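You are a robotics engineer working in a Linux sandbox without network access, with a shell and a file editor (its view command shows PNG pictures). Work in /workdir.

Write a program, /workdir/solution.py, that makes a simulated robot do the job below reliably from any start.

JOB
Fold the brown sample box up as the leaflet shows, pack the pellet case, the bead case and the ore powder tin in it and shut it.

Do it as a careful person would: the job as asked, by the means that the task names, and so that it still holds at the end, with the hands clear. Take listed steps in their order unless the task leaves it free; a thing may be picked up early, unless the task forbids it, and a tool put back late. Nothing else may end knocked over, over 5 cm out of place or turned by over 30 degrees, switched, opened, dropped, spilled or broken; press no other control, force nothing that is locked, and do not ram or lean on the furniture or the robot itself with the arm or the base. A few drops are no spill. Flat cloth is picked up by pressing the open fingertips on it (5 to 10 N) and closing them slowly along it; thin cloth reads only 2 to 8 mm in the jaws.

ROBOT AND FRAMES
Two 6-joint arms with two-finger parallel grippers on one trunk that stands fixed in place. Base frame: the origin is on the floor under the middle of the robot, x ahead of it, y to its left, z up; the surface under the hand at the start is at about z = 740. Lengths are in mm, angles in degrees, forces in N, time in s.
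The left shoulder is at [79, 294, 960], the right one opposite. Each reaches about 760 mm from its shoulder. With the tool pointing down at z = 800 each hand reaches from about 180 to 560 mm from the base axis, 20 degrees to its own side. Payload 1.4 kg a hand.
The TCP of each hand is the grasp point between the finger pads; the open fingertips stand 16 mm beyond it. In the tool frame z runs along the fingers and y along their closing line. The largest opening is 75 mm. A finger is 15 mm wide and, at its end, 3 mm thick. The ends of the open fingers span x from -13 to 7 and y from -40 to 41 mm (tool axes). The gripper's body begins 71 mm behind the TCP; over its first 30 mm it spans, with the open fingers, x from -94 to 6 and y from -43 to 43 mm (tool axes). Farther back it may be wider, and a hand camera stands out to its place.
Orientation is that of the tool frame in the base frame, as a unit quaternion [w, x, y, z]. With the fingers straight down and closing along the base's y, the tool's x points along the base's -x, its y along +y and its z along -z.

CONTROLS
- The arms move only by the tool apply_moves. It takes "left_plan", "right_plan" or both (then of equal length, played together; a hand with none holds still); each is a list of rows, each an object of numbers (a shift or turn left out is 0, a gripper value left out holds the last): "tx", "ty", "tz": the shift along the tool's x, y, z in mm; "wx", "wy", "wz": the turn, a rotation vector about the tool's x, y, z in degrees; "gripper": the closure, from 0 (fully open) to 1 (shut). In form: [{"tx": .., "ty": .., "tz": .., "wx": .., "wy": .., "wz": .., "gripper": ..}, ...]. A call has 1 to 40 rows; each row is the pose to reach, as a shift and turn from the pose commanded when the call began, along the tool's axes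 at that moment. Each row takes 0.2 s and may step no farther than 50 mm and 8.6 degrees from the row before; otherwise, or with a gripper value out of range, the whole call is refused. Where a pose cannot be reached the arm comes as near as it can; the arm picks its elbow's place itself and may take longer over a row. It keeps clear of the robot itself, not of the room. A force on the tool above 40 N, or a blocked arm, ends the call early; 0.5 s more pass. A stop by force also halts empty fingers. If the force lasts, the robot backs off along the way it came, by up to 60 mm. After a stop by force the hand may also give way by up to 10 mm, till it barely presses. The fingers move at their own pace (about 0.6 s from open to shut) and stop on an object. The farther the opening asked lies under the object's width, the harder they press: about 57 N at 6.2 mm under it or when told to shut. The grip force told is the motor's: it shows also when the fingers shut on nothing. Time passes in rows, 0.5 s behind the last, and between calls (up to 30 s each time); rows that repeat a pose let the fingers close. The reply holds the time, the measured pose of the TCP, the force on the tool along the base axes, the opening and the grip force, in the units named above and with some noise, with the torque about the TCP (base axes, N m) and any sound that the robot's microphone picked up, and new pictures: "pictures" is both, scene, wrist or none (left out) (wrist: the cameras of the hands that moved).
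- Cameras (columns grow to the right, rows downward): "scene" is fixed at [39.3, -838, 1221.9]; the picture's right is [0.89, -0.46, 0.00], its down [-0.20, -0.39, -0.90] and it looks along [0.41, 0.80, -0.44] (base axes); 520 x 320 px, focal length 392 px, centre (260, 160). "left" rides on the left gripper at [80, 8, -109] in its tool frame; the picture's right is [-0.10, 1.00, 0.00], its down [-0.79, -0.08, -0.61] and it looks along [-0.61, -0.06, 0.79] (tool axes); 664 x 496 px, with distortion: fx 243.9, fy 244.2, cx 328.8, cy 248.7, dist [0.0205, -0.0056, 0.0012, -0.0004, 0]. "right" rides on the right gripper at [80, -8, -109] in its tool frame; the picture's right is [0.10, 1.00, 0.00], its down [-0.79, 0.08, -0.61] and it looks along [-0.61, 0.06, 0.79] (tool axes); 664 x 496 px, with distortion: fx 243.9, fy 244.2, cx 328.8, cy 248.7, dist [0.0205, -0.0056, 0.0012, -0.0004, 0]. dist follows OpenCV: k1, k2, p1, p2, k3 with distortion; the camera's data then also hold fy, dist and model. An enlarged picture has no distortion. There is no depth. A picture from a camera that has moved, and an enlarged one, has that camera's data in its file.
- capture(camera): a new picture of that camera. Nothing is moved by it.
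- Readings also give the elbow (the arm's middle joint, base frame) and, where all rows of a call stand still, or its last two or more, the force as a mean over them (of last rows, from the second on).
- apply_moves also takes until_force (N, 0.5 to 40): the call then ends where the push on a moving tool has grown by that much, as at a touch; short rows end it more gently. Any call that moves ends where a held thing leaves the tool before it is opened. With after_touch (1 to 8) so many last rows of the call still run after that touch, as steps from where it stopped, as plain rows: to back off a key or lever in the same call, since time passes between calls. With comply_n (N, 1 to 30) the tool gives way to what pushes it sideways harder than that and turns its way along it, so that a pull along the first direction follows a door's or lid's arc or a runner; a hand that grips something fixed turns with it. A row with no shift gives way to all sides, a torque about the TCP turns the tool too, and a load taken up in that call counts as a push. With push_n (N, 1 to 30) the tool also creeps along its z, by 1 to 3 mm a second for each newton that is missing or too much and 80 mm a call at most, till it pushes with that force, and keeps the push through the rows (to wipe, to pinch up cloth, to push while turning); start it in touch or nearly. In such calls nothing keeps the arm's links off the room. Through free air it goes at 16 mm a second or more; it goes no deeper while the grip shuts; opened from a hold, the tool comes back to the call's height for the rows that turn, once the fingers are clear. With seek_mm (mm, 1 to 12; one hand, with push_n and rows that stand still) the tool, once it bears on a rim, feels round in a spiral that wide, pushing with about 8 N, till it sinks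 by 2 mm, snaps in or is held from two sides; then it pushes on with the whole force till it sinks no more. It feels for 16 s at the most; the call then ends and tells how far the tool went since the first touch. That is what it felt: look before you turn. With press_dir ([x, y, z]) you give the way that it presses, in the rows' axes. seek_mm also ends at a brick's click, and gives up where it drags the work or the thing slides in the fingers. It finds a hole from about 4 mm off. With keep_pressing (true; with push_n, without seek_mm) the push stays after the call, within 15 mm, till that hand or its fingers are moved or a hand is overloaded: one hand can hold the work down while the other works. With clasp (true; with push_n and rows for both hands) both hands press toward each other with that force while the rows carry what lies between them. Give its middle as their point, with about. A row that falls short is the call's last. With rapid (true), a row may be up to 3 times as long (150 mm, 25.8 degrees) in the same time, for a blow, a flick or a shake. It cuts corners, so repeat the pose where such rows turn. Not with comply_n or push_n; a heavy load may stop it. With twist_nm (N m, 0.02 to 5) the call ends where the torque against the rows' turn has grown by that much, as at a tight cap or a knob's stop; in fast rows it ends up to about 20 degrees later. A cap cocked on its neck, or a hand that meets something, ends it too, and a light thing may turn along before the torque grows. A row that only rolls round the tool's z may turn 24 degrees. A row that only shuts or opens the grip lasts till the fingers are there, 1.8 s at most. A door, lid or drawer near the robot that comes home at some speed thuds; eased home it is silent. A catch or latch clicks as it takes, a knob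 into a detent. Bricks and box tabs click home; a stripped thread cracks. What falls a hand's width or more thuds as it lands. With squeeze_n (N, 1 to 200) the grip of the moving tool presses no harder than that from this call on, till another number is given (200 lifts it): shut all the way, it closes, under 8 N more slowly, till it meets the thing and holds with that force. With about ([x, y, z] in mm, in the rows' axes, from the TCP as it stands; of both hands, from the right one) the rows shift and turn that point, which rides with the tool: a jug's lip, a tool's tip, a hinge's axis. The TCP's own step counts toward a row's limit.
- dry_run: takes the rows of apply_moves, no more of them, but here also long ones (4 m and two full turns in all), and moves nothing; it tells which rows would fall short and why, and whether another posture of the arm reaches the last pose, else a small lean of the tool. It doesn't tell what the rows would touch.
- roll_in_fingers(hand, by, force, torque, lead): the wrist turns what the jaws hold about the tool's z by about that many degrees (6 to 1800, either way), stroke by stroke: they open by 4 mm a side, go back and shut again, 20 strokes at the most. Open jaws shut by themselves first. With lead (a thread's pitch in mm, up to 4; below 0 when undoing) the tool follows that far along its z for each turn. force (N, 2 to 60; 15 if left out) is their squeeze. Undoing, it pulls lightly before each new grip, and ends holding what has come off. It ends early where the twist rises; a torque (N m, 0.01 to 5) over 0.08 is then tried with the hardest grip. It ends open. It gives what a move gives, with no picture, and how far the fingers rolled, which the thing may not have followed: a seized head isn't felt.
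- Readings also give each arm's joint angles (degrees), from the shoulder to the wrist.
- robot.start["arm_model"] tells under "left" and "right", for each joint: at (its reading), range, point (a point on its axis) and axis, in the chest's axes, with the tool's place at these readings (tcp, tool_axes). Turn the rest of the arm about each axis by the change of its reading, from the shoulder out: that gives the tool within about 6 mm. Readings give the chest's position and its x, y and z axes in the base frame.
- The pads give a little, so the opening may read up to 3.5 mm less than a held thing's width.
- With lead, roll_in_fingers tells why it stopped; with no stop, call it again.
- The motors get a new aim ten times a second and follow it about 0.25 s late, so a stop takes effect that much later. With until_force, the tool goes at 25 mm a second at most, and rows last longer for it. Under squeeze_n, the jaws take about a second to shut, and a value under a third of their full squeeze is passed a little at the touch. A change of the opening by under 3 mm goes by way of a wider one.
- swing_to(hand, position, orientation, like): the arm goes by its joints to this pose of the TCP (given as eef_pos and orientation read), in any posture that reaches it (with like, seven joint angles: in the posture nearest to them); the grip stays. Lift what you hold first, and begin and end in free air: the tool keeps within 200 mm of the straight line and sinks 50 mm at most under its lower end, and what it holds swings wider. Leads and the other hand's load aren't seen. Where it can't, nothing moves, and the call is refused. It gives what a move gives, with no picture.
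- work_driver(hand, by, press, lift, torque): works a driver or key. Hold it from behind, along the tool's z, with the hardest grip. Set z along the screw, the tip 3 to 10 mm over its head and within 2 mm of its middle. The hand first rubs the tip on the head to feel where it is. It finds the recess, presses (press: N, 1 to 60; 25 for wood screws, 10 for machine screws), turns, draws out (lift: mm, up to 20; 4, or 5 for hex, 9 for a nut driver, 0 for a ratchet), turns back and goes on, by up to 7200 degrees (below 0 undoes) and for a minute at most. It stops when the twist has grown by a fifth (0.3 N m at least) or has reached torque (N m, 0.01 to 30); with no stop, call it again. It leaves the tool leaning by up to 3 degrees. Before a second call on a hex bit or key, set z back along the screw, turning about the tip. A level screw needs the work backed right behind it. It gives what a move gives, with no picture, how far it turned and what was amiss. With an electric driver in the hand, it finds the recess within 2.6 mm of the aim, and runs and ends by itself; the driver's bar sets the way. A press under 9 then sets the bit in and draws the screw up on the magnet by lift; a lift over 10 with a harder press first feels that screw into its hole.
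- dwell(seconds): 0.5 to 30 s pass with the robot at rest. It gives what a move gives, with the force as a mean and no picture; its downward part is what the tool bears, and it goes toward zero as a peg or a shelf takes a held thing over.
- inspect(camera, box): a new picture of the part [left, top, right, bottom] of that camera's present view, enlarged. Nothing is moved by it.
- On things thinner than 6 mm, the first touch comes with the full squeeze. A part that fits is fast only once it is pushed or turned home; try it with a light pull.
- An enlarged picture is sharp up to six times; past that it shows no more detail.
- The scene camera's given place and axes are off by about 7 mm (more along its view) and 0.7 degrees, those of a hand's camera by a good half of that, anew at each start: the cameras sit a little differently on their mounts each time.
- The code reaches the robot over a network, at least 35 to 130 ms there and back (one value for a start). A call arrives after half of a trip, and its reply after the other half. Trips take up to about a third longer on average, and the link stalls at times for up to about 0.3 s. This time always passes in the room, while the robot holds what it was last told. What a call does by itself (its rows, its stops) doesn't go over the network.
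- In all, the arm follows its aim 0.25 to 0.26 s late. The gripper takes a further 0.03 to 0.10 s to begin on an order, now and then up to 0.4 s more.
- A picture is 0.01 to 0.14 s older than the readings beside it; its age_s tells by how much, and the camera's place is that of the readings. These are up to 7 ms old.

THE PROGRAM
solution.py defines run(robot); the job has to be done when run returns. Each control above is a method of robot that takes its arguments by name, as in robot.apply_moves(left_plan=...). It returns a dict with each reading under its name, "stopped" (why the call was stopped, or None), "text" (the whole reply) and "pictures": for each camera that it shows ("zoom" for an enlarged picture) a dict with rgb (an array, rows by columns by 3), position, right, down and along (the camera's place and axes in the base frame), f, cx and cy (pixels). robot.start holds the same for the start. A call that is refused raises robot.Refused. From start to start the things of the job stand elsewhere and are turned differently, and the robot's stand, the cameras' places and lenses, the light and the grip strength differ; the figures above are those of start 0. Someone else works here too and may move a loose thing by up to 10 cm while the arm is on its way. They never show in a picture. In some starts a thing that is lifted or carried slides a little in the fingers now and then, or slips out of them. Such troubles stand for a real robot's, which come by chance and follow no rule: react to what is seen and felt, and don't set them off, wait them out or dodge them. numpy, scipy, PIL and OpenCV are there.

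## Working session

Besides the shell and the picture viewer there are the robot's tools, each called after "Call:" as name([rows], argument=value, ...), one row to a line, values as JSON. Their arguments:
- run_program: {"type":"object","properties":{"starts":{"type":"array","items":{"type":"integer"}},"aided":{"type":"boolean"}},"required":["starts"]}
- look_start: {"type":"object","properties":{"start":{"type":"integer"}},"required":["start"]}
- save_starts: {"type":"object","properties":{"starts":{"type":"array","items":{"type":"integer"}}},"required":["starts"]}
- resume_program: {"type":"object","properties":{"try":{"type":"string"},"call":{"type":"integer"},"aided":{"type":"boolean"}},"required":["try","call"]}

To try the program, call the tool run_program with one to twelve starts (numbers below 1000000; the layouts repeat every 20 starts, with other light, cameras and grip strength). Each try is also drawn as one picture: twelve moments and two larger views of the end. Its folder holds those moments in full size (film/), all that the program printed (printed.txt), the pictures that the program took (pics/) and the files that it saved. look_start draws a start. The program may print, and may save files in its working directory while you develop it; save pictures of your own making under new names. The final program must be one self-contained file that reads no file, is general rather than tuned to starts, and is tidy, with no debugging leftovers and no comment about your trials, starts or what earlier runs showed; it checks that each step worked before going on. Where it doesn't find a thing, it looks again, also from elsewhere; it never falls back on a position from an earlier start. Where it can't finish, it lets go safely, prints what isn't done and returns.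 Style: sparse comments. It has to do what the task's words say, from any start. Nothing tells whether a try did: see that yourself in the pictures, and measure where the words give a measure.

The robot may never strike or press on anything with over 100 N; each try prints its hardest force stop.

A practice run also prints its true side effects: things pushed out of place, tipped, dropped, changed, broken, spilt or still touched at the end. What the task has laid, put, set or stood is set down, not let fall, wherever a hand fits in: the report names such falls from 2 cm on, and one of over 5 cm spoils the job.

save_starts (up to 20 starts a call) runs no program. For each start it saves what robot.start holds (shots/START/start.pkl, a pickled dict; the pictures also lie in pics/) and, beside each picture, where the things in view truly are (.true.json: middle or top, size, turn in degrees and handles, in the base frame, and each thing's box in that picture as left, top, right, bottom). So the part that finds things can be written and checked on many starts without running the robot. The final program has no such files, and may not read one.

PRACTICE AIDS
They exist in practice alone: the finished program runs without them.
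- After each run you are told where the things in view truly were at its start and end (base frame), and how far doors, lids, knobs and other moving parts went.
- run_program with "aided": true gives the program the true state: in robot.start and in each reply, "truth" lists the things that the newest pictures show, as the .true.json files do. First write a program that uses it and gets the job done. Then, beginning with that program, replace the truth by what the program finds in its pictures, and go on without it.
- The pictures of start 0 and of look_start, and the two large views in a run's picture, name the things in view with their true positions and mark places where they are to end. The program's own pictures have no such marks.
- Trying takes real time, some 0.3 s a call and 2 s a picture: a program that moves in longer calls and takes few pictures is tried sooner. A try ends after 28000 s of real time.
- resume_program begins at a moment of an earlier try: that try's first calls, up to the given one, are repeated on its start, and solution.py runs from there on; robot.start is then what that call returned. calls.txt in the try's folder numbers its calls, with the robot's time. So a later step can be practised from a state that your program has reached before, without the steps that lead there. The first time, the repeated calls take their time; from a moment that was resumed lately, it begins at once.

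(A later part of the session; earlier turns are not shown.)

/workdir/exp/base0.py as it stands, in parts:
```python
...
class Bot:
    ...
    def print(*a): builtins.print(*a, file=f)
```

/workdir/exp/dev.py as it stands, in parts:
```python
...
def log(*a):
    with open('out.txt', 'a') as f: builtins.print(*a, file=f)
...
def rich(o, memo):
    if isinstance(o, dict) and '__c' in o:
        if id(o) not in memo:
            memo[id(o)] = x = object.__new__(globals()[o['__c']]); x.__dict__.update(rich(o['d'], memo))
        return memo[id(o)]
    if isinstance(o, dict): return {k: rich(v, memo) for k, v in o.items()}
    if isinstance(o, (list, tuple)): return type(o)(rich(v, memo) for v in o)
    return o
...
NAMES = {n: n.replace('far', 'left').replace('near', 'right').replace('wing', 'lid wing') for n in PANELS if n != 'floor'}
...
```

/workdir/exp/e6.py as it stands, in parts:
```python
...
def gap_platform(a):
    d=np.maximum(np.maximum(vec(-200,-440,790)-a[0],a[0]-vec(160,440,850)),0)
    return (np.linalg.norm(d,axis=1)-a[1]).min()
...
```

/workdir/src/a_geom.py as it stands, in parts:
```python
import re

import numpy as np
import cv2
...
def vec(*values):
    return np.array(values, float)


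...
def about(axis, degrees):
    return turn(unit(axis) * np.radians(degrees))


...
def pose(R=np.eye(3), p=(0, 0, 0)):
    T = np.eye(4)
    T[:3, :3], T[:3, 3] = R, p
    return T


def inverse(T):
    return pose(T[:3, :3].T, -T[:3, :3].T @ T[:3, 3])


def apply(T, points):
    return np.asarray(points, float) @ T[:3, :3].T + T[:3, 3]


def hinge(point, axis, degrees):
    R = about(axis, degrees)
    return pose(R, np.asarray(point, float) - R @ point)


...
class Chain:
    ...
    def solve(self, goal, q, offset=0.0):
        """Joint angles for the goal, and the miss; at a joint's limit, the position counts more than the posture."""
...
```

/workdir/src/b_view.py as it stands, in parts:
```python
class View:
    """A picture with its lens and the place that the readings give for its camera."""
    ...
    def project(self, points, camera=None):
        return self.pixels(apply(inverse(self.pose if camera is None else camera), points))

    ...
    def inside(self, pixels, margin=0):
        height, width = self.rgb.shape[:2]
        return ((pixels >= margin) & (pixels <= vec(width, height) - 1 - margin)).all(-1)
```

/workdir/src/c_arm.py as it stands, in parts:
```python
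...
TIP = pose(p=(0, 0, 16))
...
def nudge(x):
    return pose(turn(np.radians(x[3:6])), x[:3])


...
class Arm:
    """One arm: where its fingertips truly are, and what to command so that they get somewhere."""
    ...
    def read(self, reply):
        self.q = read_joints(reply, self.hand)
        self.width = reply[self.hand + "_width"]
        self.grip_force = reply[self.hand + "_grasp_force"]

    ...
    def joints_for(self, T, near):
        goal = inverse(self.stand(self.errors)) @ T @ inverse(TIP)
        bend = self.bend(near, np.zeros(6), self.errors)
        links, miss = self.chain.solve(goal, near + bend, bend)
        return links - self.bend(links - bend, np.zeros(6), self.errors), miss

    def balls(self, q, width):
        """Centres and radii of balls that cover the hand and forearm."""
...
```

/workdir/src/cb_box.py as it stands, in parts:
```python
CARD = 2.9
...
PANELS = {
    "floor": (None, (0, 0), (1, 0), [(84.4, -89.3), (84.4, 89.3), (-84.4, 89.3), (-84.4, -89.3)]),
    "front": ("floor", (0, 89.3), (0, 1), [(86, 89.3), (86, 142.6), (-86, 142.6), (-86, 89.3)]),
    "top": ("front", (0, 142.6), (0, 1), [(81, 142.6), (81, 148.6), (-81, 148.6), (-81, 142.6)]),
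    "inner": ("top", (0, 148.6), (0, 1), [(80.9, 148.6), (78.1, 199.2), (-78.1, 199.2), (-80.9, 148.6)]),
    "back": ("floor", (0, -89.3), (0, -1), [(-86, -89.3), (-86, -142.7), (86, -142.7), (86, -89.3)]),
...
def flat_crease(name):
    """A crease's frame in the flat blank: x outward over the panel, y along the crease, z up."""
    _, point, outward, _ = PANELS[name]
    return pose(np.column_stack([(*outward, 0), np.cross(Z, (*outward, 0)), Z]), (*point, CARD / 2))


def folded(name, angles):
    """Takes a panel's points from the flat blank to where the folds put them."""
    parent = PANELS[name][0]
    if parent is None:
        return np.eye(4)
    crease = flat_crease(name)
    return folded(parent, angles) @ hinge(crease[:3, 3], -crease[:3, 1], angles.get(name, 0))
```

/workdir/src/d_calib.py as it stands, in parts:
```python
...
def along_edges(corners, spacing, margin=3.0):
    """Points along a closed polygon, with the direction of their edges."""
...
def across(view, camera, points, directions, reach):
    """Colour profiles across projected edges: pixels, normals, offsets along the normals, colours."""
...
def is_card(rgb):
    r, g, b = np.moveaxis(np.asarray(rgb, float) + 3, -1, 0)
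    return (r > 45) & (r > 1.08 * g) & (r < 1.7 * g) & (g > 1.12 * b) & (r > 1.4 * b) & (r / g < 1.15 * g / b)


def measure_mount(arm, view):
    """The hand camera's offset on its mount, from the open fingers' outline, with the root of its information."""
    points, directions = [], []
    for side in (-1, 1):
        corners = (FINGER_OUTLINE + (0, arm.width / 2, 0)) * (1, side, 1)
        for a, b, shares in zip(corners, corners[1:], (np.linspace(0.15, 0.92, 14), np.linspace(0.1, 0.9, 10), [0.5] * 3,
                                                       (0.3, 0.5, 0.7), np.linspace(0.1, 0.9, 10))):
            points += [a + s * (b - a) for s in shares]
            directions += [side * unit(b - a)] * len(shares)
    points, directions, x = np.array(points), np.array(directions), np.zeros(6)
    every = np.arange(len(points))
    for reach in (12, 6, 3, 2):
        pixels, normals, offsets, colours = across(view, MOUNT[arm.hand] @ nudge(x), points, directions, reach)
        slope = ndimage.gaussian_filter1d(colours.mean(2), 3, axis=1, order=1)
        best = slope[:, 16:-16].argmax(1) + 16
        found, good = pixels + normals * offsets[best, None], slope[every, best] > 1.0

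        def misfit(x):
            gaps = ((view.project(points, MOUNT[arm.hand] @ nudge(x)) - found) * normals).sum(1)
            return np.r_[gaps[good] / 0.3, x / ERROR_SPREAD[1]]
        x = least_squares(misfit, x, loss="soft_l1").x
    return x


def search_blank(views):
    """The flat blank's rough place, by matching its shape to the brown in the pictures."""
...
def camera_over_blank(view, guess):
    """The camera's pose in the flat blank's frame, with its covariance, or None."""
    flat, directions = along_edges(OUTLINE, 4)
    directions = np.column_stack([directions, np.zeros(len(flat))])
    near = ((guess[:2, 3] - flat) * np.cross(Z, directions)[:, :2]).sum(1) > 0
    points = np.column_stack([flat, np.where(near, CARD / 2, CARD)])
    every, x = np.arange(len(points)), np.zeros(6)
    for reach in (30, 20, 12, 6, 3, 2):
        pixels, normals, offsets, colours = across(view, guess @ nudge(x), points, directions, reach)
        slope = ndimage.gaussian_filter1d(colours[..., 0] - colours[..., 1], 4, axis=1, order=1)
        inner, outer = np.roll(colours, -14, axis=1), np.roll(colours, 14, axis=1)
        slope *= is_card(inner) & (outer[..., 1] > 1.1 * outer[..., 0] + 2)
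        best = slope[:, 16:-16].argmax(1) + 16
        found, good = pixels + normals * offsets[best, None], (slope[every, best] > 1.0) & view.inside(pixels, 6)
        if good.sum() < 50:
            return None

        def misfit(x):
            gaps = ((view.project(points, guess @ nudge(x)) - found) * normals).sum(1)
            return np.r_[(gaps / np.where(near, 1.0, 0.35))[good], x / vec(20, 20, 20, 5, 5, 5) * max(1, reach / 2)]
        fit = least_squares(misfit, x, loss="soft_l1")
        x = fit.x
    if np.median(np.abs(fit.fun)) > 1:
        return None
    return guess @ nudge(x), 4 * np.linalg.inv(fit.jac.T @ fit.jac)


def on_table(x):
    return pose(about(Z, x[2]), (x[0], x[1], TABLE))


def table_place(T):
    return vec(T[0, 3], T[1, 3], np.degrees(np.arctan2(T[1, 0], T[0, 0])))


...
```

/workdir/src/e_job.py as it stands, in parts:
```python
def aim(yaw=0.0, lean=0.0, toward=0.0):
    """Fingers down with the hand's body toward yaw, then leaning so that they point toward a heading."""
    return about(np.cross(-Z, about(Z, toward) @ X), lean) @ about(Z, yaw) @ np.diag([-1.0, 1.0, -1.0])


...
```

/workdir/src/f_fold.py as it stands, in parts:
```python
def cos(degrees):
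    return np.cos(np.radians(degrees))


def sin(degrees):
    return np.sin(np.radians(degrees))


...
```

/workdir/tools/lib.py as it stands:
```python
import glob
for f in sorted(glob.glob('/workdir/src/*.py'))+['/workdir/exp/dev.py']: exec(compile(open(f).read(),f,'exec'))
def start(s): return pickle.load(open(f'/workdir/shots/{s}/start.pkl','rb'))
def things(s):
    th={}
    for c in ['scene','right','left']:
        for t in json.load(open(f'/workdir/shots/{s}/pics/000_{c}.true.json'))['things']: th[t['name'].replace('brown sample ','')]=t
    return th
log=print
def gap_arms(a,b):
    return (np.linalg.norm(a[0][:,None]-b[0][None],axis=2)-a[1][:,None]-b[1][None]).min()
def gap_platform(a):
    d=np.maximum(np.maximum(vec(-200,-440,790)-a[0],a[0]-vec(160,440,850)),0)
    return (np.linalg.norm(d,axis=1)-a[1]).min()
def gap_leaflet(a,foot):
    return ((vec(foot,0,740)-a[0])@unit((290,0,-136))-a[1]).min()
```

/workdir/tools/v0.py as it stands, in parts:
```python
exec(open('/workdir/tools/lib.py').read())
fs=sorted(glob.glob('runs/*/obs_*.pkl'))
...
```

```bash
cd /workdir && cat > tools/vlib.py <<'E'
exec(open('/workdir/tools/lib.py').read())
def obs(key):
    run,n=key.split('/'); r=pickle.load(open(glob.glob(f'/workdir/runs/{run}*/obs_{n}.pkl')[0],'rb'))
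    r['view']=rich(r['view'],{}); b=r['truth']['box']; off=r.get('off',(4.3,-2.3))
    r['tbox']=on_table(vec(b['centre'][0]+off[0],b['centre'][1]+off[1],b['yaw']+180))
    r['tang']=dict(r['angles']); r['tang'].update({n:r['truth'][t]['now'] for n,t in NAMES.items() if t in r['truth']}); r['key']=key
    return r
def allobs(pat='*'): return [f'{f[14:17]}/{f.split("_")[-1][:-4]}' for f in sorted(glob.glob(f'/workdir/runs/{pat}/obs_*.pkl'),key=lambda f:(f[:17],int(f.split("_")[-1][:-4])))]
def overlay(view,box,ang,label='',gamma=0.6,lines=True):
    im=(255*(view.rgb/255.)**gamma).astype(np.uint8).copy()
    for n,p in PANELS.items() if lines else ():
        c=np.array(p[3]); pts=np.vstack([np.linspace(a,b,6) for a,b in zip(c,np.roll(c,-1,0))])
        px=view.project(apply(box@folded(n,ang),np.c_[pts,np.full(len(pts),CARD/2)]))
        for a,b in zip(px,px[1:]):
            if min(a.min(),b.min())>-500: cv2.line(im,tuple((a*16).astype(int)),tuple((b*16).astype(int)),(0,255,255),1,cv2.LINE_AA,4)
    cv2.putText(im,label,(4,16),0,0.55,(255,255,0),1,cv2.LINE_AA); return im
def sheet(ims,cols=3,name='pics/v.png',scale=1):
    ims=ims+[np.zeros_like(ims[0])]*(-len(ims)%cols)
    im=np.vstack([np.hstack(ims[i:i+cols]) for i in range(0,len(ims),cols)])
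    cv2.imwrite('/workdir/'+name,cv2.resize(im,None,fx=scale,fy=scale,interpolation=cv2.INTER_AREA)[...,::-1])
E
cat > tools/v1.py <<'E'
import sys
exec(open('/workdir/tools/vlib.py').read())
rs=[obs(k) for k in sys.argv[1:]]
sheet([overlay(r['view'],r['tbox'],r['tang'],r['key']+' '+' '.join(f'{n}={r["tang"][n]}' for n in r['hinges']),lines=False) for r in rs],scale=0.8)
E
python3 tools/v1.py 031/59 031/81 031/114 031/135 031/146 031/159 031/170 038/194 040/238 041/260 046/315 046/330
```

```text
(no output)
```

View /workdir/pics/v.png

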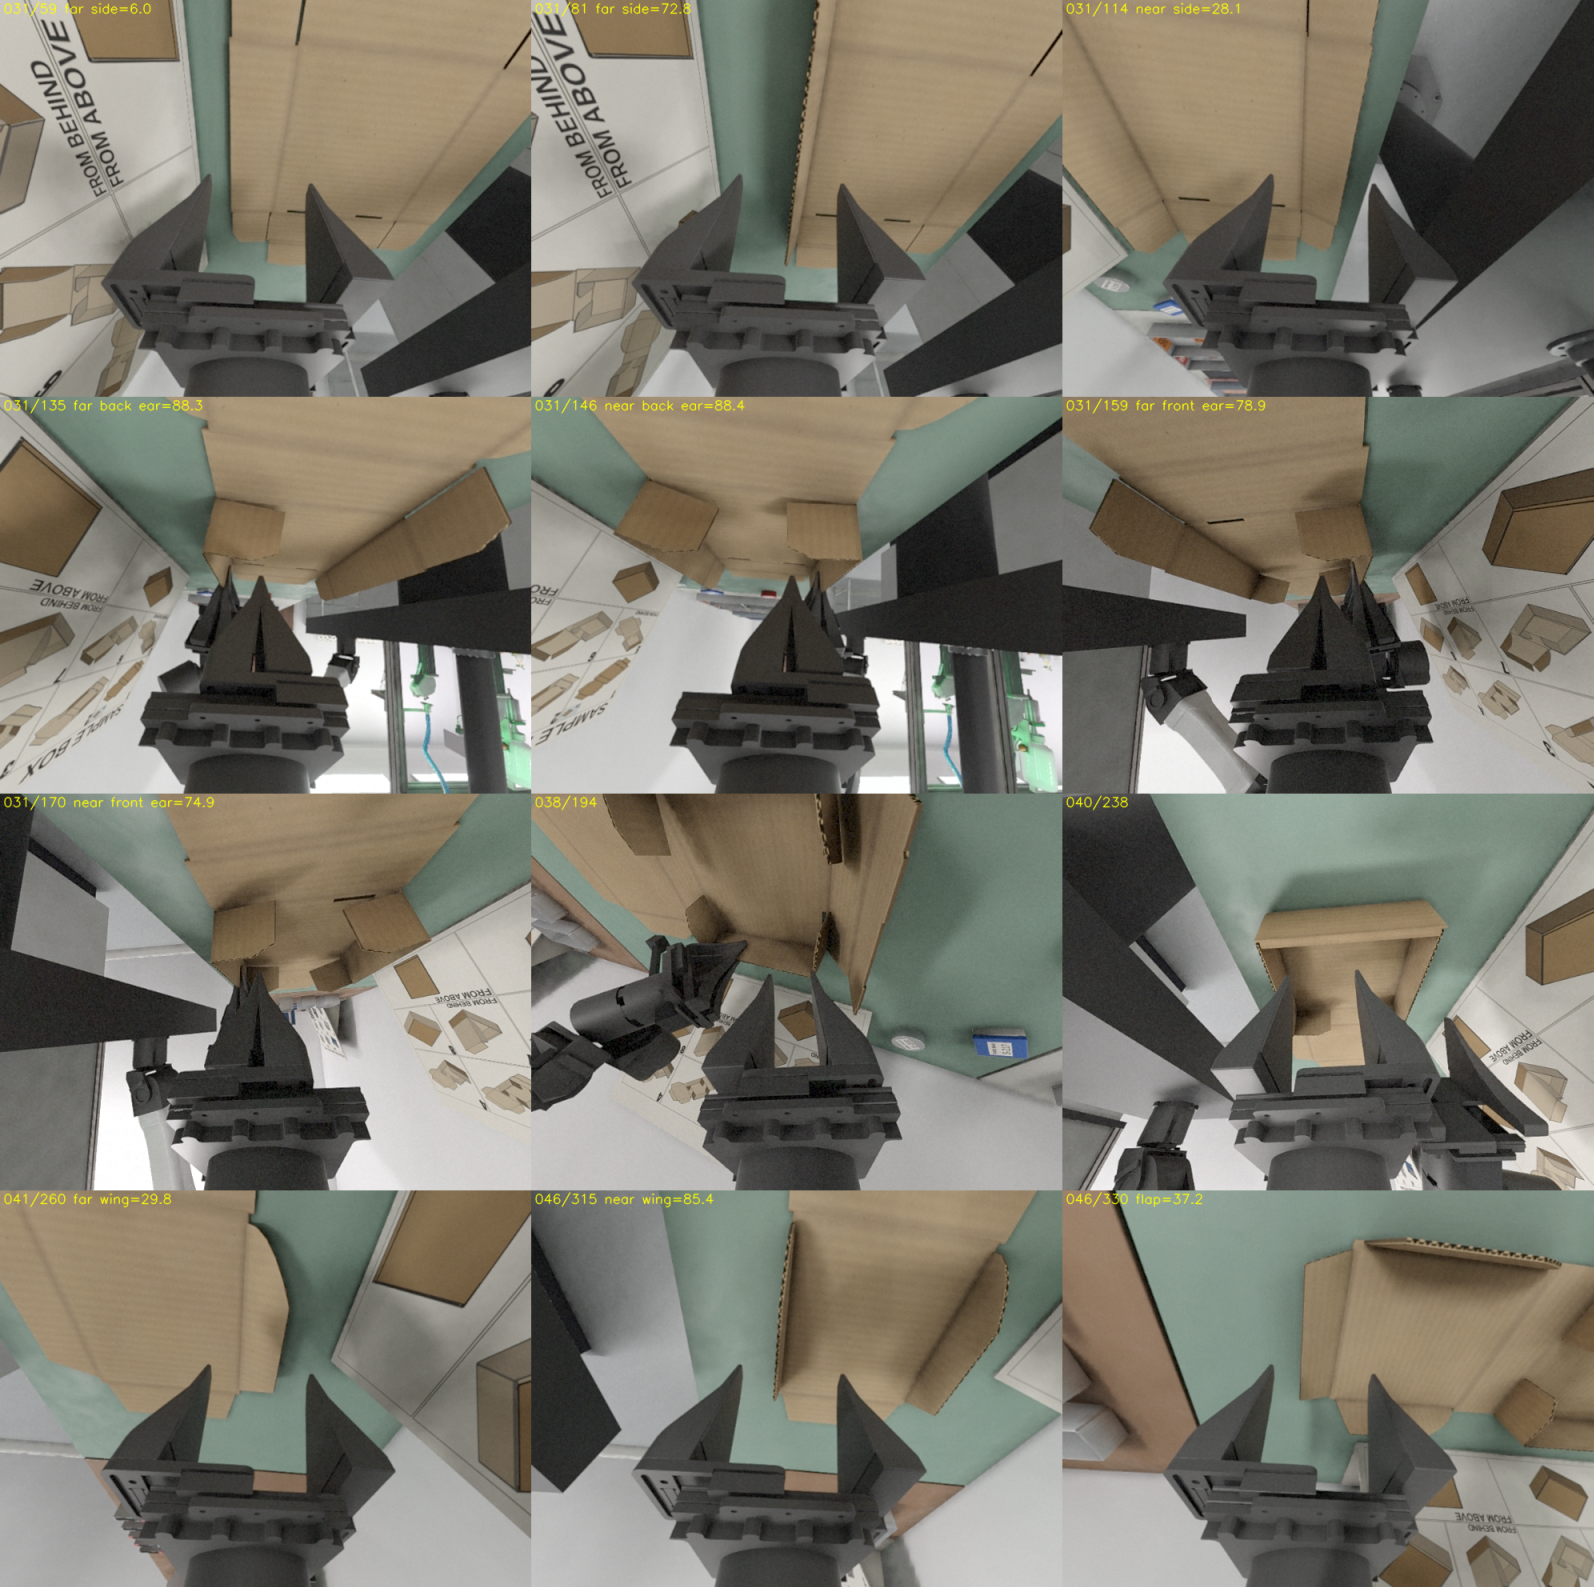

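```bash
cd /workdir && python3 - <<'E'
s=open('src/cb_box.py').read()
i=s.index('def folded')
s=s[:i]+'''CREASES = {name: flat_crease(name) for name in PANELS}
HINGES = list(PANELS)[1:]


def folded(angles):
    """For each panel, what takes its points from the flat blank to where the folds put them."""
    frames = {"floor": np.eye(4)}
    for name in HINGES:
        frames[name] = frames[PANELS[name][0]] @ hinge(CREASES[name][:3, 3], -CREASES[name][:3, 1], angles.get(name, 0))
    return frames


def borne_by(name, apart_from=()):
    """A panel and those that hang on it."""
    children = [child for child in HINGES if PANELS[child][0] == name and child not in apart_from]
    return [name] + [panel for child in children for panel in borne_by(child, apart_from)]
'''
open('src/cb_box.py','w').write(s)
import re
s=open('src/f_fold.py').read()
s=re.sub(r'folded\((name|"\w+"), (\{[^}]*\})\)',r'folded(\2)[\1]',s)
open('src/f_fold.py','w').write(s)
E
grep -n "folded(" src/f_fold.py
cat > src/dd_track.py <<'E'


def panel_bounds(corners):
    """Half planes (a, b, c) whose common part is the panel."""
    corners = np.array(corners, float)
    steps = np.roll(corners, -1, axis=0) - corners
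    normals = steps[:, ::-1] * (1, -1) / np.linalg.norm(steps, axis=1)[:, None]
    return np.resize(np.column_stack([normals, -(normals @ corners.T).max(1)]), (8, 3))


BOUNDS = np.array([panel_bounds(panel[3]) for panel in PANELS.values()])
RIMS = {name: [np.pad(part, ((0, 0), (0, 1))) for part in along_edges(np.array(panel[3], float), 5)] for name, panel in PANELS.items()}


class Sighting:
    """Measures the partly folded box in one picture."""

    def __init__(self, view):
        self.view = view
        soft = cv2.GaussianBlur(view.rgb.astype(np.float32), (0, 0), 0.9)
        self.card = np.where(is_card(soft), 1, -1.0 * (is_table(soft) | (soft.min(2) > 90))).astype(np.float32)
        self.slopes = [cv2.Sobel(np.log(soft + 12), cv2.CV_32F, 1 - k, k) / 8 for k in (0, 1)]

    def sample(self, image, points):
        pixels = self.view.project(points).astype(np.float32).reshape(-1, points.shape[-2], 2)
        return cv2.remap(image, pixels, None, cv2.INTER_LINEAR).reshape(points.shape[:-1] + image.shape[2:])

    def depths(self, frames, points):
        """Where the line of sight through each point first meets a panel, as a share of the way to the point."""
        back = np.array([inverse(T)[:3] for T in frames.values()])
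        eye = back @ self.view.pose[:, 3]
        rays = np.einsum("pij,nj->npi", back[:, :, :3], points - self.view.pose[:3, 3])
        share = (CARD / 2 - eye[:, 2]) / (rays[..., 2] + 1e-9)
        spots = eye[:, :2] + rays[..., :2] * share[..., None]
        within = (np.einsum("pkj,npj->npk", BOUNDS[..., :2], spots) + BOUNDS[..., 2] < 0.5).all(2)
        return np.where(within & (share > 0), share, np.inf).min(1)

    def rims(self, box, angles, names):
        """Points along the rims of those panels, and how the camera sees them."""
        frames = {name: box @ T for name, T in folded(angles).items()}
        T = np.concatenate([[frames[name]] * len(RIMS[name][0]) for name in names])
        flat, tangents = (np.vstack([RIMS[name][k] for name in names]) for k in (0, 1))
        middle = np.einsum("nij,nj->ni", T[:, :3, :3], flat + CARD / 2 * Z) + T[:, :3, 3]
        tangents, normals = np.einsum("nij,nj->ni", T[:, :3, :3], tangents), T[:, :3, 2]
        outward, sight = np.cross(tangents, normals), middle - self.view.pose[:3, 3]
        distance = np.linalg.norm(sight, axis=1)
        aside = np.cross(tangents, sight)
        sense = np.sign((aside * outward).sum(1))[:, None]
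        length = np.linalg.norm(aside, axis=1)
        aside *= sense / length[:, None]
        skin = normals * np.sign((aside * normals).sum(1))[:, None] * CARD / 2
        beyond = middle + skin + aside * (1 + distance[:, None] / 80)
        seen = (self.depths(frames, middle + skin) > 1 - 4 / distance) & self.view.inside(self.view.project(middle), 5)
        return SimpleNamespace(outer=middle + skin, inner=middle - skin, within=middle - 4 * outward, beyond=beyond,
                               tangents=tangents * np.sign((sight * normals).sum(1))[:, None] * -1, weight=seen * length / distance ** 2,
                               free=seen & np.isinf(self.depths(frames, beyond)),
                               panel=np.concatenate([[name] * len(RIMS[name][0]) for name in names]))

    def support(self, box, angles, names):
        """How well the picture bears out those panels' rims."""
        rims = self.rims(box, angles, names)
        normals = self.view.project(rims.beyond) - self.view.project(rims.outer)
        normals /= np.linalg.norm(normals, axis=1, keepdims=True) + 1e-9
        both = np.array([rims.outer, rims.inner])
        slope = sum(self.sample(self.slopes[k], both) * normals[:, k, None] for k in (0, 1))
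        edge = np.tanh(np.abs(slope).mean(2) / 0.05).mean(0)
        within, beyond = self.sample(self.card, np.array([rims.within, rims.beyond]))
        worth = np.maximum(within, 0) * (edge - 0.4) + np.minimum(within, 0) - 0.5 * rims.free * np.maximum(beyond, 0)
        return rims.weight @ worth

    def angle(self, box, angles, name, choices, apart_from=()):
        names = borne_by(name, apart_from)
        supports = [self.support(box, {**angles, name: choice}, names) for choice in choices]
        self.curve = choices, supports
        return float(choices[np.argmax(ndimage.gaussian_filter1d(supports, 1))])

    def search(self, box, angles):
        """The place near the given one where the box covers most card and least table."""
        frames = folded(angles)
        points = np.vstack([apply(frames[name], flat[::4] + share * (flat.mean(0) - flat[::4]))
                            for name, (flat, _) in RIMS.items() for share in (0.1,)])
        shifts = np.mgrid[-130:131:8, -130:131:8, 0:1].reshape(3, -1).T
        turns = [box @ pose(about(Z, yaw)) for yaw in range(-24, 25, 4)]
        scores = np.array([self.sample(self.card, apply(T, points) + shifts[:, None]).sum(1) for T in turns])
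        i, j = np.unravel_index(scores.argmax(), scores.shape)
        return pose(p=shifts[j]) @ turns[i]

    def fit(self, box, angles, names, reaches):
        """Draws the outline of those panels to where card meets table: place, angles, share of the outline found, doubt in mm."""
        camera = self.view.pose
        spread = np.r_[15, 15, 4, 0.7, 0.7, 0.7, 0.2, 0.2, 0.2, [2.0 if angles[name] else 0.2 for name in HINGES]]

        def state(x):
            x = x * spread
            return box @ nudge((x[0], x[1], 0, 0, 0, x[2])), camera @ nudge(x[3:9]) @ inverse(camera), {
                name: angles[name] + change for name, change in zip(HINGES, x[9:])}

        def frames(x):
            place, error, bent = state(x)
            return {name: error @ place @ T for name, T in folded(bent).items()}
        x, steps = np.zeros(len(spread)), np.eye(len(spread))
        for reach in reaches:
            place, error, bent = state(x)
            rims = self.rims(error @ place, bent, names)
            if rims.free.sum() < 10:
                return box, angles, 0.0, np.inf
            points, panels = rims.outer[rims.free], rims.panel[rims.free]
            pixels, normals, gaps, good = card_border(self.view, camera, points, rims.tangents[rims.free], reach)
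            now, J = frames(x), []
            for step in steps:
                then, moved = frames(x + step / 100), points.copy()
                for name in set(panels):
                    moved[panels == name] = apply(then[name] @ inverse(now[name]), points[panels == name])
                J.append(((self.view.project(moved) - pixels) * normals).sum(1) * 100)
            J, change, left = np.array(J), np.zeros(len(x)), gaps
            for scale in np.linspace(reach, max(0.7, reach / 8), 8):
                weights = good / (1 + (left / scale) ** 2) ** 2 / (2 * scale) ** 2
                information = (J * weights) @ J.T + steps
                change = np.linalg.solve(information, (J * weights) @ gaps - x)
                left = gaps - change @ J
            x += change
        within, beyond = self.sample(self.card, np.array([rims.within, rims.beyond]))[:, rims.free]
        found = good & (np.abs(left) < 2)
        missed = ~found & ((within < -0.5) | (beyond > 0.5))
        doubt = np.sqrt(np.diag(np.linalg.inv(information))[:3]) * spread[:3] * (1, 1, 2)
        place, _, bent = state(x)
        return place, {name: angles[name] and bent[name] for name in HINGES}, found.sum() / (found.sum() + missed.sum() + 3), doubt.max()

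    def measure(self, box, angles, hinges):
        """Place, angles, share found and doubt; hinges: for each one that may have moved, its least and greatest angle."""
        steady = borne_by("floor", hinges)
        place, _, share, _ = self.fit(box, angles, steady, (24, 14, 8, 4))
        if share < 0.7:
            other, _, better, _ = self.fit(self.search(box, angles), angles, steady, (24, 14, 8, 4))
            place = other if better > share + 0.1 else place
        angles, waiting = dict(angles), list(hinges)
        for name, (least, most) in hinges.items():
            waiting.remove(name)
            angles[name] = self.angle(place, angles, name, np.arange(least + 0.1, most, 1.0), waiting)
        return self.fit(place, angles, list(PANELS), (5, 3, 2))
E
python3 - <<'E'
s=open('/workdir/src/d_calib.py').read()
s=s.replace('''def measure_mount''','''def is_table(rgb):
    r, g, b = np.moveaxis(np.asarray(rgb, float), -1, 0)
    return (g > 1.1 * r + 2) & (g > 0.95 * b)


def card_border(view, camera, points, directions, reach):
    """Pixels and normals of an outline, how far along the normals card meets table, and where that was found."""
    pixels, normals, offsets, colours = across(view, camera, points, directions, reach)
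    slope = ndimage.gaussian_filter1d(colours[..., 0] - colours[..., 1], 4, axis=1, order=1)
    slope *= is_card(np.roll(colours, -14, axis=1)) & is_table(np.roll(colours, 14, axis=1))
    slope, offsets = slope[:, 16:-16], offsets[16:-16]
    return pixels, normals, offsets[slope.argmax(1)], (slope.max(1) > 0.6) & view.inside(pixels, 6)


def measure_mount''')
s=s.replace('''        pixels, normals, offsets, colours = across(view, guess @ nudge(x), points, directions, reach)
        slope = ndimage.gaussian_filter1d(colours[..., 0] - colours[..., 1], 4, axis=1, order=1)
        inner, outer = np.roll(colours, -14, axis=1), np.roll(colours, 14, axis=1)
        slope *= is_card(inner) & (outer[..., 1] > 1.1 * outer[..., 0] + 2)
        best = slope[:, 16:-16].argmax(1) + 16
        found, good = pixels + normals * offsets[best, None], (slope[every, best] > 1.0) & view.inside(pixels, 6)
''','''        pixels, normals, gaps, good = card_border(view, guess @ nudge(x), points, directions, reach)
        found = pixels + normals * gaps[:, None]
''').replace("    every, x = np.arange(len(points)), np.zeros(6)\n    for reach in (30","    x = np.zeros(6)\n    for reach in (30").replace("(r > 45) &","(r > 25) &")
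open('/workdir/src/d_calib.py','w').write(s)
s=open('/workdir/src/a_geom.py').read()
s=s.replace("import re\n","import re\nfrom types import SimpleNamespace\n")
open('/workdir/src/a_geom.py','w').write(s)
E
cat > tools/v2.py <<'E'
import sys
exec(open('/workdir/tools/vlib.py').read())
keys=[k for p in sys.argv[1:] for k in ([p] if '/' in p else allobs(p+'*'))]; ims=[]
rng=np.random.default_rng(0)
for k in keys:
    r=obs(k); t0=time.time()
    hs=r['hinges'] if isinstance(r['hinges'],dict) else {n:(-3,110) for n in r['hinges']}
    ang={n:(r['angles'][n] if n in hs else (a+rng.normal()*1.5 if abs(a)>1 else 0)) for n,a in r['tang'].items()}
    S=Sighting(r['view']); B,A,share,doubt=S.measure(r['box'],ang,hs)
    print(k,r['hand'][0],'moved',table_place(r['tbox'])-table_place(r['box']),'err',table_place(B)-table_place(r['tbox']),'tilt',r['truth']['box']['tilt'],f'sh {share:.2f} d {doubt:.1f}',*[f'{n}: {r["tang"][n]} {A[n]-r["tang"][n]:+.1f}' for n in hs],f'{time.time()-t0:.1f}s')
    ims.append(overlay(r['view'],B,A,k))
sheet(ims[:12],scale=0.8)
E
python3 tools/v2.py 031 046 047 052 053
```

```text
148:            T = folded({**self.angles, name: turned})[name]
183:            tip = apply(folded({"front": front, "top": top, "inner": rolled - top})["inner"], (u, 188, -1)) - 5 * cos(swivel) * Y
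217:            v, z = apply(folded({"back": back * 0.87, "lid": back * 0.13, "flap": bent})["flap"], (0, -336 - out, CARD / 2))[1:]
230:            T = folded({"back": back, "lid": turned - back})["lid"]
241:            v, z = apply(folded({"back": 90, "lid": turned - 90, "flap": flap})["flap"], (0, -337, -1))[1:]
031/53 r moved [0. 0. 0.] err [0. 0. 0.] tilt 0 sh 0.00 d 15.0 far side: 0.2 -1.1 0.7sTraceback (most recent call last):
  File "/workdir/tools/v2.py", line 11, in <module>
    ims.append(overlay(r['view'],B,A,k))
               ~~~~~~~^^^^^^^^^^^^^^^^^
  File "<string>", line 13, in overlay
TypeError: folded() takes 1 positional argument but 2 were given
```

```bash
cd /workdir && sed -i 's/\[:, None\] \* -1, weight/[:, None], weight/' src/dd_track.py && sed -i 's/folded(n,ang)/folded(ang)[n]/' tools/vlib.py && python3 tools/v2.py 031 046 047 052 053
```

```text
031/53 r moved [0. 0. 0.] err [ 0.3 -0.8  0.1] tilt 0 sh 0.97 d 1.5 far side: 0.2 -1.1 0.4s
031/59 r moved [-2.  0.  0.] err [ 0.5 -0.9  0.3] tilt 0 sh 0.97 d 1.6 far side: 6.0 -1.8 0.3s
031/65 r moved [-3.  0.  1.] err [-0.5  0.4 -0.4] tilt 0 sh 0.96 d 1.6 far side: 15.0 -3.2 0.3s
031/71 r moved [-3. -1.  0.] err [-1.1  0.7  0. ] tilt 0 sh 0.97 d 1.6 far side: 28.7 -0.6 0.3s
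031/81 r moved [-4.  2.  0.] err [ 1.   1.1 -0. ] tilt 0 sh 0.95 d 1.8 far side: 72.8 +0.9 0.3s
031/84 r moved [0. 0. 0.] err [ 0.7  3.  -0. ] tilt 0 sh 0.97 d 1.8 near side: 0.6 +6.2 0.3s
031/90 r moved [1. 0. 0.] err [-0.2  1.8 -0.1] tilt 0 sh 0.97 d 1.6 near side: 1.0 +0.8 0.3s
031/96 r moved [-2.  1.  0.] err [-0.4  4.8  0.1] tilt 0 sh 0.97 d 1.9 near side: 11.0 +2.6 0.3s
031/102 r moved [4. 0. 0.] err [ 0.9  6.8 -0.3] tilt 0 sh 0.97 d 1.8 near side: 19.4 -5.8 0.4s
031/108 r moved [0. 0. 0.] err [-0.   3.1 -0.4] tilt 0 sh 0.97 d 1.9 near side: 19.9 +3.3 0.3s
031/114 r moved [ 4. -1.  0.] err [-0.2  2.7 -0.6] tilt 0 sh 0.97 d 1.8 near side: 28.1 +1.7 0.3s
031/124 r moved [-6. -2.  0.] err [ 0.6  2.9 -0. ] tilt 0 sh 0.97 d 1.7 near side: 70.8 +1.0 0.3s
031/135 r moved [0. 2. 0.] err [-1.8  3.3 -0.8] tilt 0 sh 0.95 d 1.2 far back ear: 88.3 -2.2 0.3s
031/146 r moved [-6. -4. -1.] err [0.7 3.  0.1] tilt 0 sh 0.97 d 1.2 near back ear: 88.4 +0.6 0.3s
031/150 l moved [0. 0. 0.] err [-0.7  0.  -0. ] tilt 0 sh 0.90 d 1.5 0.2s
031/159 l moved [-2.  1.  0.] err [-0.4 -0.1  0.2] tilt 0 sh 0.94 d 1.2 far front ear: 78.9 +4.1 0.3s
031/170 l moved [-5.  1.  0.] err [-0.1 -1.3  0.3] tilt 0 sh 0.92 d 1.3 near front ear: 74.9 +0.1 0.3s
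046/281 r moved [0. 0. 0.] err [-0.2 -0.5 -0.3] tilt 0 sh 0.97 d 1.4 near wing: 0.7 +0.7 0.3s
046/287 r moved [-3. -1. -1.] err [-2.6 -0.4 -0.2] tilt 0 sh 0.96 d 1.6 near wing: 8.7 +10.5 0.3s
046/293 r moved [3. 1. 1.] err [-2.9 -0.5 -0.2] tilt 0 sh 0.97 d 1.8 near wing: 19.9 +3.6 0.3s
046/299 r moved [1. 2. 0.] err [ 0.9 -0.6  0.1] tilt 0 sh 0.97 d 1.5 near wing: 33.5 -1.6 0.3s
046/309 r moved [3. 1. 1.] err [-3.6  0.3 -0.1] tilt 0 sh 0.96 d 1.7 near wing: 73.8 +0.3 0.3s
046/315 r moved [0. 0. 0.] err [-0.4 -0.2 -0.3] tilt 0 sh 0.94 d 1.4 near wing: 85.4 -0.2 0.3s
046/318 r moved [0. 0. 0.] err [-3.  0.  0.] tilt 0 sh 0.97 d 1.6 flap: 0.3 -0.7 0.3s
046/324 r moved [ 0. -2.  0.] err [-1.7 -0.3 -0.1] tilt 0 sh 0.95 d 1.6 flap: 18.4 +3.1 0.3s
046/330 r moved [0. 2. 0.] err [-1.4 -0.2  0. ] tilt 0 sh 0.97 d 1.6 flap: 37.2 +0.7 0.3s
046/340 r moved [ 3. -2.  0.] err [-2.  -1.4 -0.3] tilt 0 sh 0.95 d 1.6 flap: 75.0 +2.5 0.3s
046/346 r moved [ 0. -1.  0.] err [-1.1  0.2 -0.7] tilt 0 sh 0.97 d 1.5 flap: 89.0 +2.0 0.3s
046/349 r moved [0. 0. 0.] err [-1.3  2.6 -0.7] tilt 0 sh 0.99 d 1.7 0.2s
047/351 r moved [0. 0. 0.] err [-2.3  1.  -0.2] tilt 0 sh 0.97 d 1.5 far wing: 67.7 -0.5 0.3s
047/357 r moved [1. 0. 0.] err [-0.7  0.7  0.1] tilt 0 sh 0.97 d 1.5 far wing: 91.6 -1.5 0.3s
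047/371 l moved [-14.  26.  -2.] err [13.5 -9.9  0.4] tilt 21 sh 0.12 d 4.8 0.5s
052/371 l moved [-4.  3.  2.] err [-4.9 -5.4 -2.9] tilt 3 sh 0.24 d 4.6 0.5s
052/378 l moved [ 0. -2. -1.] err [-0.5  0.1 -0.4] tilt 0 sh 0.95 d 1.8 0.1s
052/406 l moved [-1. 14.  0.] err [-6.7 -3.9 -0.6] tilt 0 sh 0.78 d 1.3 0.2s
053/400 l moved [-3.  0. -1.] err [ 0.4 -0.4 -0.3] tilt 0 sh 0.94 d 1.3 0.2s
053/402 r moved [0. 0. 0.] err [ 2.4  0.8 -0.6] tilt 0 sh 0.94 d 1.5 0.2s
```

```bash
cd /workdir && cat > tools/v3.py <<'E'
exec(open('/workdir/tools/vlib.py').read())
for s in range(20):
    th=things(s); st=start(s); b=th['box']; 
    V={n:View(p) for n,p in st['pictures'].items()}
    sc,B=search_blank(V.values())
    out=[]
    for n in ('pellet case','bead case','ore powder tin'):
        if n in th:
            c=vec(*th[n]['centre']); out.append(f'({c[0]:.0f},{c[1]:.0f}) r{np.hypot(c[0]-60,c[1]-300):.0f}/{np.hypot(c[0]-60,c[1]+300):.0f}')
        else: out.append('--')
    print(s,b['centre'][:2],(b['yaw']+360)%360-180,f'{sc:.1f}',table_place(B),*out,'L',st['left_eef_pos'],'R',st['right_eef_pos'])
E
python3 tools/v3.py
```

```text
0 [387.0, -86.0] 5.0 3.1 [388. -94.   6.] (370,231) r318/615 (542,243) r485/726 (607,152) r567/710 L [334.7, 207.3, 950.8] R [266.4, -62.7, 986.7]
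1 [354.0, -124.0] -7.0 2.7 [ 352. -130.   -6.] (276,170) r252/517 (338,253) r282/619 (493,154) r457/627 L [287.5, 167.8, 1002.8] R [315.8, -105.7, 951.4]
2 [371.0, -190.0] -6.0 2.5 [ 376. -196.   -3.] (437,143) r408/582 (597,161) r555/708 (486,36) r501/543 L [278.6, 442.5, 1018.4] R [295.1, -155.2, 986.3]
3 [512.0, -112.0] -2.0 2.5 [ 514. -112.    0.] (517,240) r461/707 (412,196) r367/608 (668,239) r611/813 L [351.8, 180.5, 956.8] R [311.8, -115.8, 951.8]
4 [467.0, -110.0] -27.0 2.8 [ 460. -112.  -27.] (496,194) r449/659 (734,203) r681/841 (593,114) r565/675 L [288.0, 167.9, 981.4] R [315.1, -108.1, 951.5]
5 [477.0, -184.0] -8.0 2.8 [ 478. -172.   -9.] (463,121) r441/583 (695,146) r653/776 (605,78) r588/663 L [352.1, 177.7, 951.6] R [303.7, -129.0, 951.9]
6 [279.0, -68.0] 5.0 2.8 [286. -46.   6.] (395,170) r359/577 (547,154) r508/666 (256,234) r207/569 L [335.8, 211.1, 951.3] R [270.8, -19.6, 952.2]
7 [357.0, -219.0] 5.0 2.7 [ 352. -238.   12.] (331,34) r380/430 (441,82) r439/540 (549,0) r574/574 L [264.6, 68.1, 995.4] R [365.6, -241.8, 950.8]
8 [440.0, -103.0] -14.0 2.6 [442. -88. -18.] (480,141) r449/609 (583,228) r528/743 (619,123) r586/701 L [251.9, 474.1, 985.1] R [256.5, -89.4, 993.8]
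9 [405.0, -250.0] 3.0 2.9 [ 388. -256.    3.] (389,143) r365/552 (364,65) r384/475 (519,47) r524/575 L [312.2, 117.4, 979.0] R [325.3, -219.3, 953.4]
10 [349.0, -96.0] 13.0 3.1 [346. -94.  15.] (454,159) r418/605 (411,248) r355/651 (585,148) r547/690 L [309.8, 246.4, 974.6] R [258.8, -83.6, 987.2]
11 [459.0, -218.0] -9.0 2.8 [ 472. -220.   -6.] (523,84) r511/602 (426,79) r428/527 (346,37) r389/442 L [325.4, 85.9, 952.7] R [324.3, -226.8, 1001.7]
12 [419.0, -179.0] -7.0 3.2 [ 424. -178.   -9.] (314,36) r366/421 (362,129) r347/525 (546,137) r513/654 L [306.6, 130.2, 951.6] R [306.1, -130.5, 1009.0]
13 [319.0, -229.0] -20.0 3.2 [ 328. -232.  -21.] (269,55) r322/412 (524,57) r524/585 (253,132) r256/473 L [266.3, 55.4, 1006.0] R [300.1, -257.2, 951.2]
14 [463.0, -212.0] 5.0 2.7 [ 472. -214.    3.] (642,76) r624/693 (344,21) r398/429 (525,55) r526/585 L [286.4, 426.5, 1005.6] R [320.8, -229.1, 951.4]
15 [401.0, -140.0] 10.0 2.4 [ 388. -136.   12.] (584,260) r526/767 (413,244) r357/648 (467,158) r431/613 L [249.5, 480.1, 971.7] R [257.2, -91.2, 1013.0]
16 [345.0, -245.0] -17.0 2.9 [ 340. -238.  -18.] (291,183) r259/535 (463,26) r487/518 (279,1) r371/372 L [325.6, 69.8, 953.0] R [331.1, -214.1, 994.1]
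17 [321.0, -139.0] -9.0 2.1 [ 316. -154.   -9.] (332,177) r299/549 (510,249) r453/710 (579,148) r541/686 L [253.4, 475.8, 1009.3] R [252.4, -97.3, 1010.8]
18 [339.0, -124.0] -4.0 3.5 [ 340. -124.   -3.] (260,181) r233/521 (485,115) r464/594 (594,144) r556/694 L [292.7, 159.8, 991.5] R [308.1, -125.6, 991.6]
19 [435.0, -233.0] 9.0 2.4 [ 406. -250.    9.] (390,97) r387/516 (388,12) r436/453 (627,-16) r649/634 L [284.9, 427.9, 971.4] R [295.0, -154.7, 993.0]
```

```bash
cd /workdir && cat > tools/v4.py <<'E'
exec(open('/workdir/tools/vlib.py').read())
a=Arm(start(0),'left'); print(a.chain.limits, a.chain.points)
for lean in (-30,-20,-10,0,10,20,30,35,40,45,50):
    ok=[]; q=a.q
    for r in list(range(400,800,5))+[None]+list(range(400,100,-5)):
        if r is None: q=a.q; continue
        T=pose(aim(-20,lean,-20),(60+r*cos(20),300-r*sin(20),745))
        q2,m=a.joints_for(T,q)
        if m<1:
            q=q2; b=a.balls(q,75)
            if gap_platform(b)>22: ok.append((r,q))
    cam=apply(T@inverse(TIP),(88,0,-120))[2]-740
    print(lean,min(o[0] for o in ok),max(o[0] for o in ok),max(ok,key=lambda o:o[0])[1],'cam z',round(cam))
E
python3 tools/v4.py; python3 - <<'E'
exec(open('/workdir/tools/vlib.py').read())
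ims=[]
for s in (4,19,13,6):
    st=start(s)
    for c in ('left','right'): ims.append(overlay(View(st['pictures'][c]),None,None,f'{s} {c}',0.8,False))
    im=np.zeros_like(ims[0]); im[:409]=cv2.resize(np.uint8(st['pictures']['scene']['rgb']),(664,409)); ims.append(im)
sheet(ims,scale=0.8)
E
```

```text
[[-148.  173.]
 [ -88.  118.]
 [   2.  175.]
 [ -88.   88.]
 [   2.  178.]
 [-118.  118.]] [[  60.   299.8  919. ]
 [  79.2  294.3  959.9]
 [ 138.3  277.4 1216.7]
 [ 379.5  208.5 1190.6]
 [ 417.4  197.7 1116.5]
 [ 379.2  208.2 1081.3]]
-30 130 350 [20.  73.9 47.  86.8 90.  -0. ] cam z 167
-20 135 400 [20.  77.5 33.8 86.7 90.  -0. ] cam z 163
-10 180 450 [20.  83.1 17.8 86.5 90.  -0. ] cam z 154
0 230 490 [20.  81.6 18.5 77.9 90.  -0. ] cam z 141
10 260 535 [20.  81.5 17.8 68.5 90.  -0. ] cam z 124
20 280 585 [20.  84.5 12.7 59.6 90.  -0. ] cam z 103
30 295 625 [20.  83.1 17.8 46.5 90.  -0. ] cam z 79
35 300 650 [20.  86.8 12.6 42.2 90.  -0. ] cam z 66
40 305 670 [20.  88.  12.6 36.1 90.  -0. ] cam z 53
45 310 685 [20.  85.  21.1 26.2 90.  -0. ] cam z 39
50 305 705 [20.  90.8 12.6 23.6 90.  -0. ] cam z 25
```

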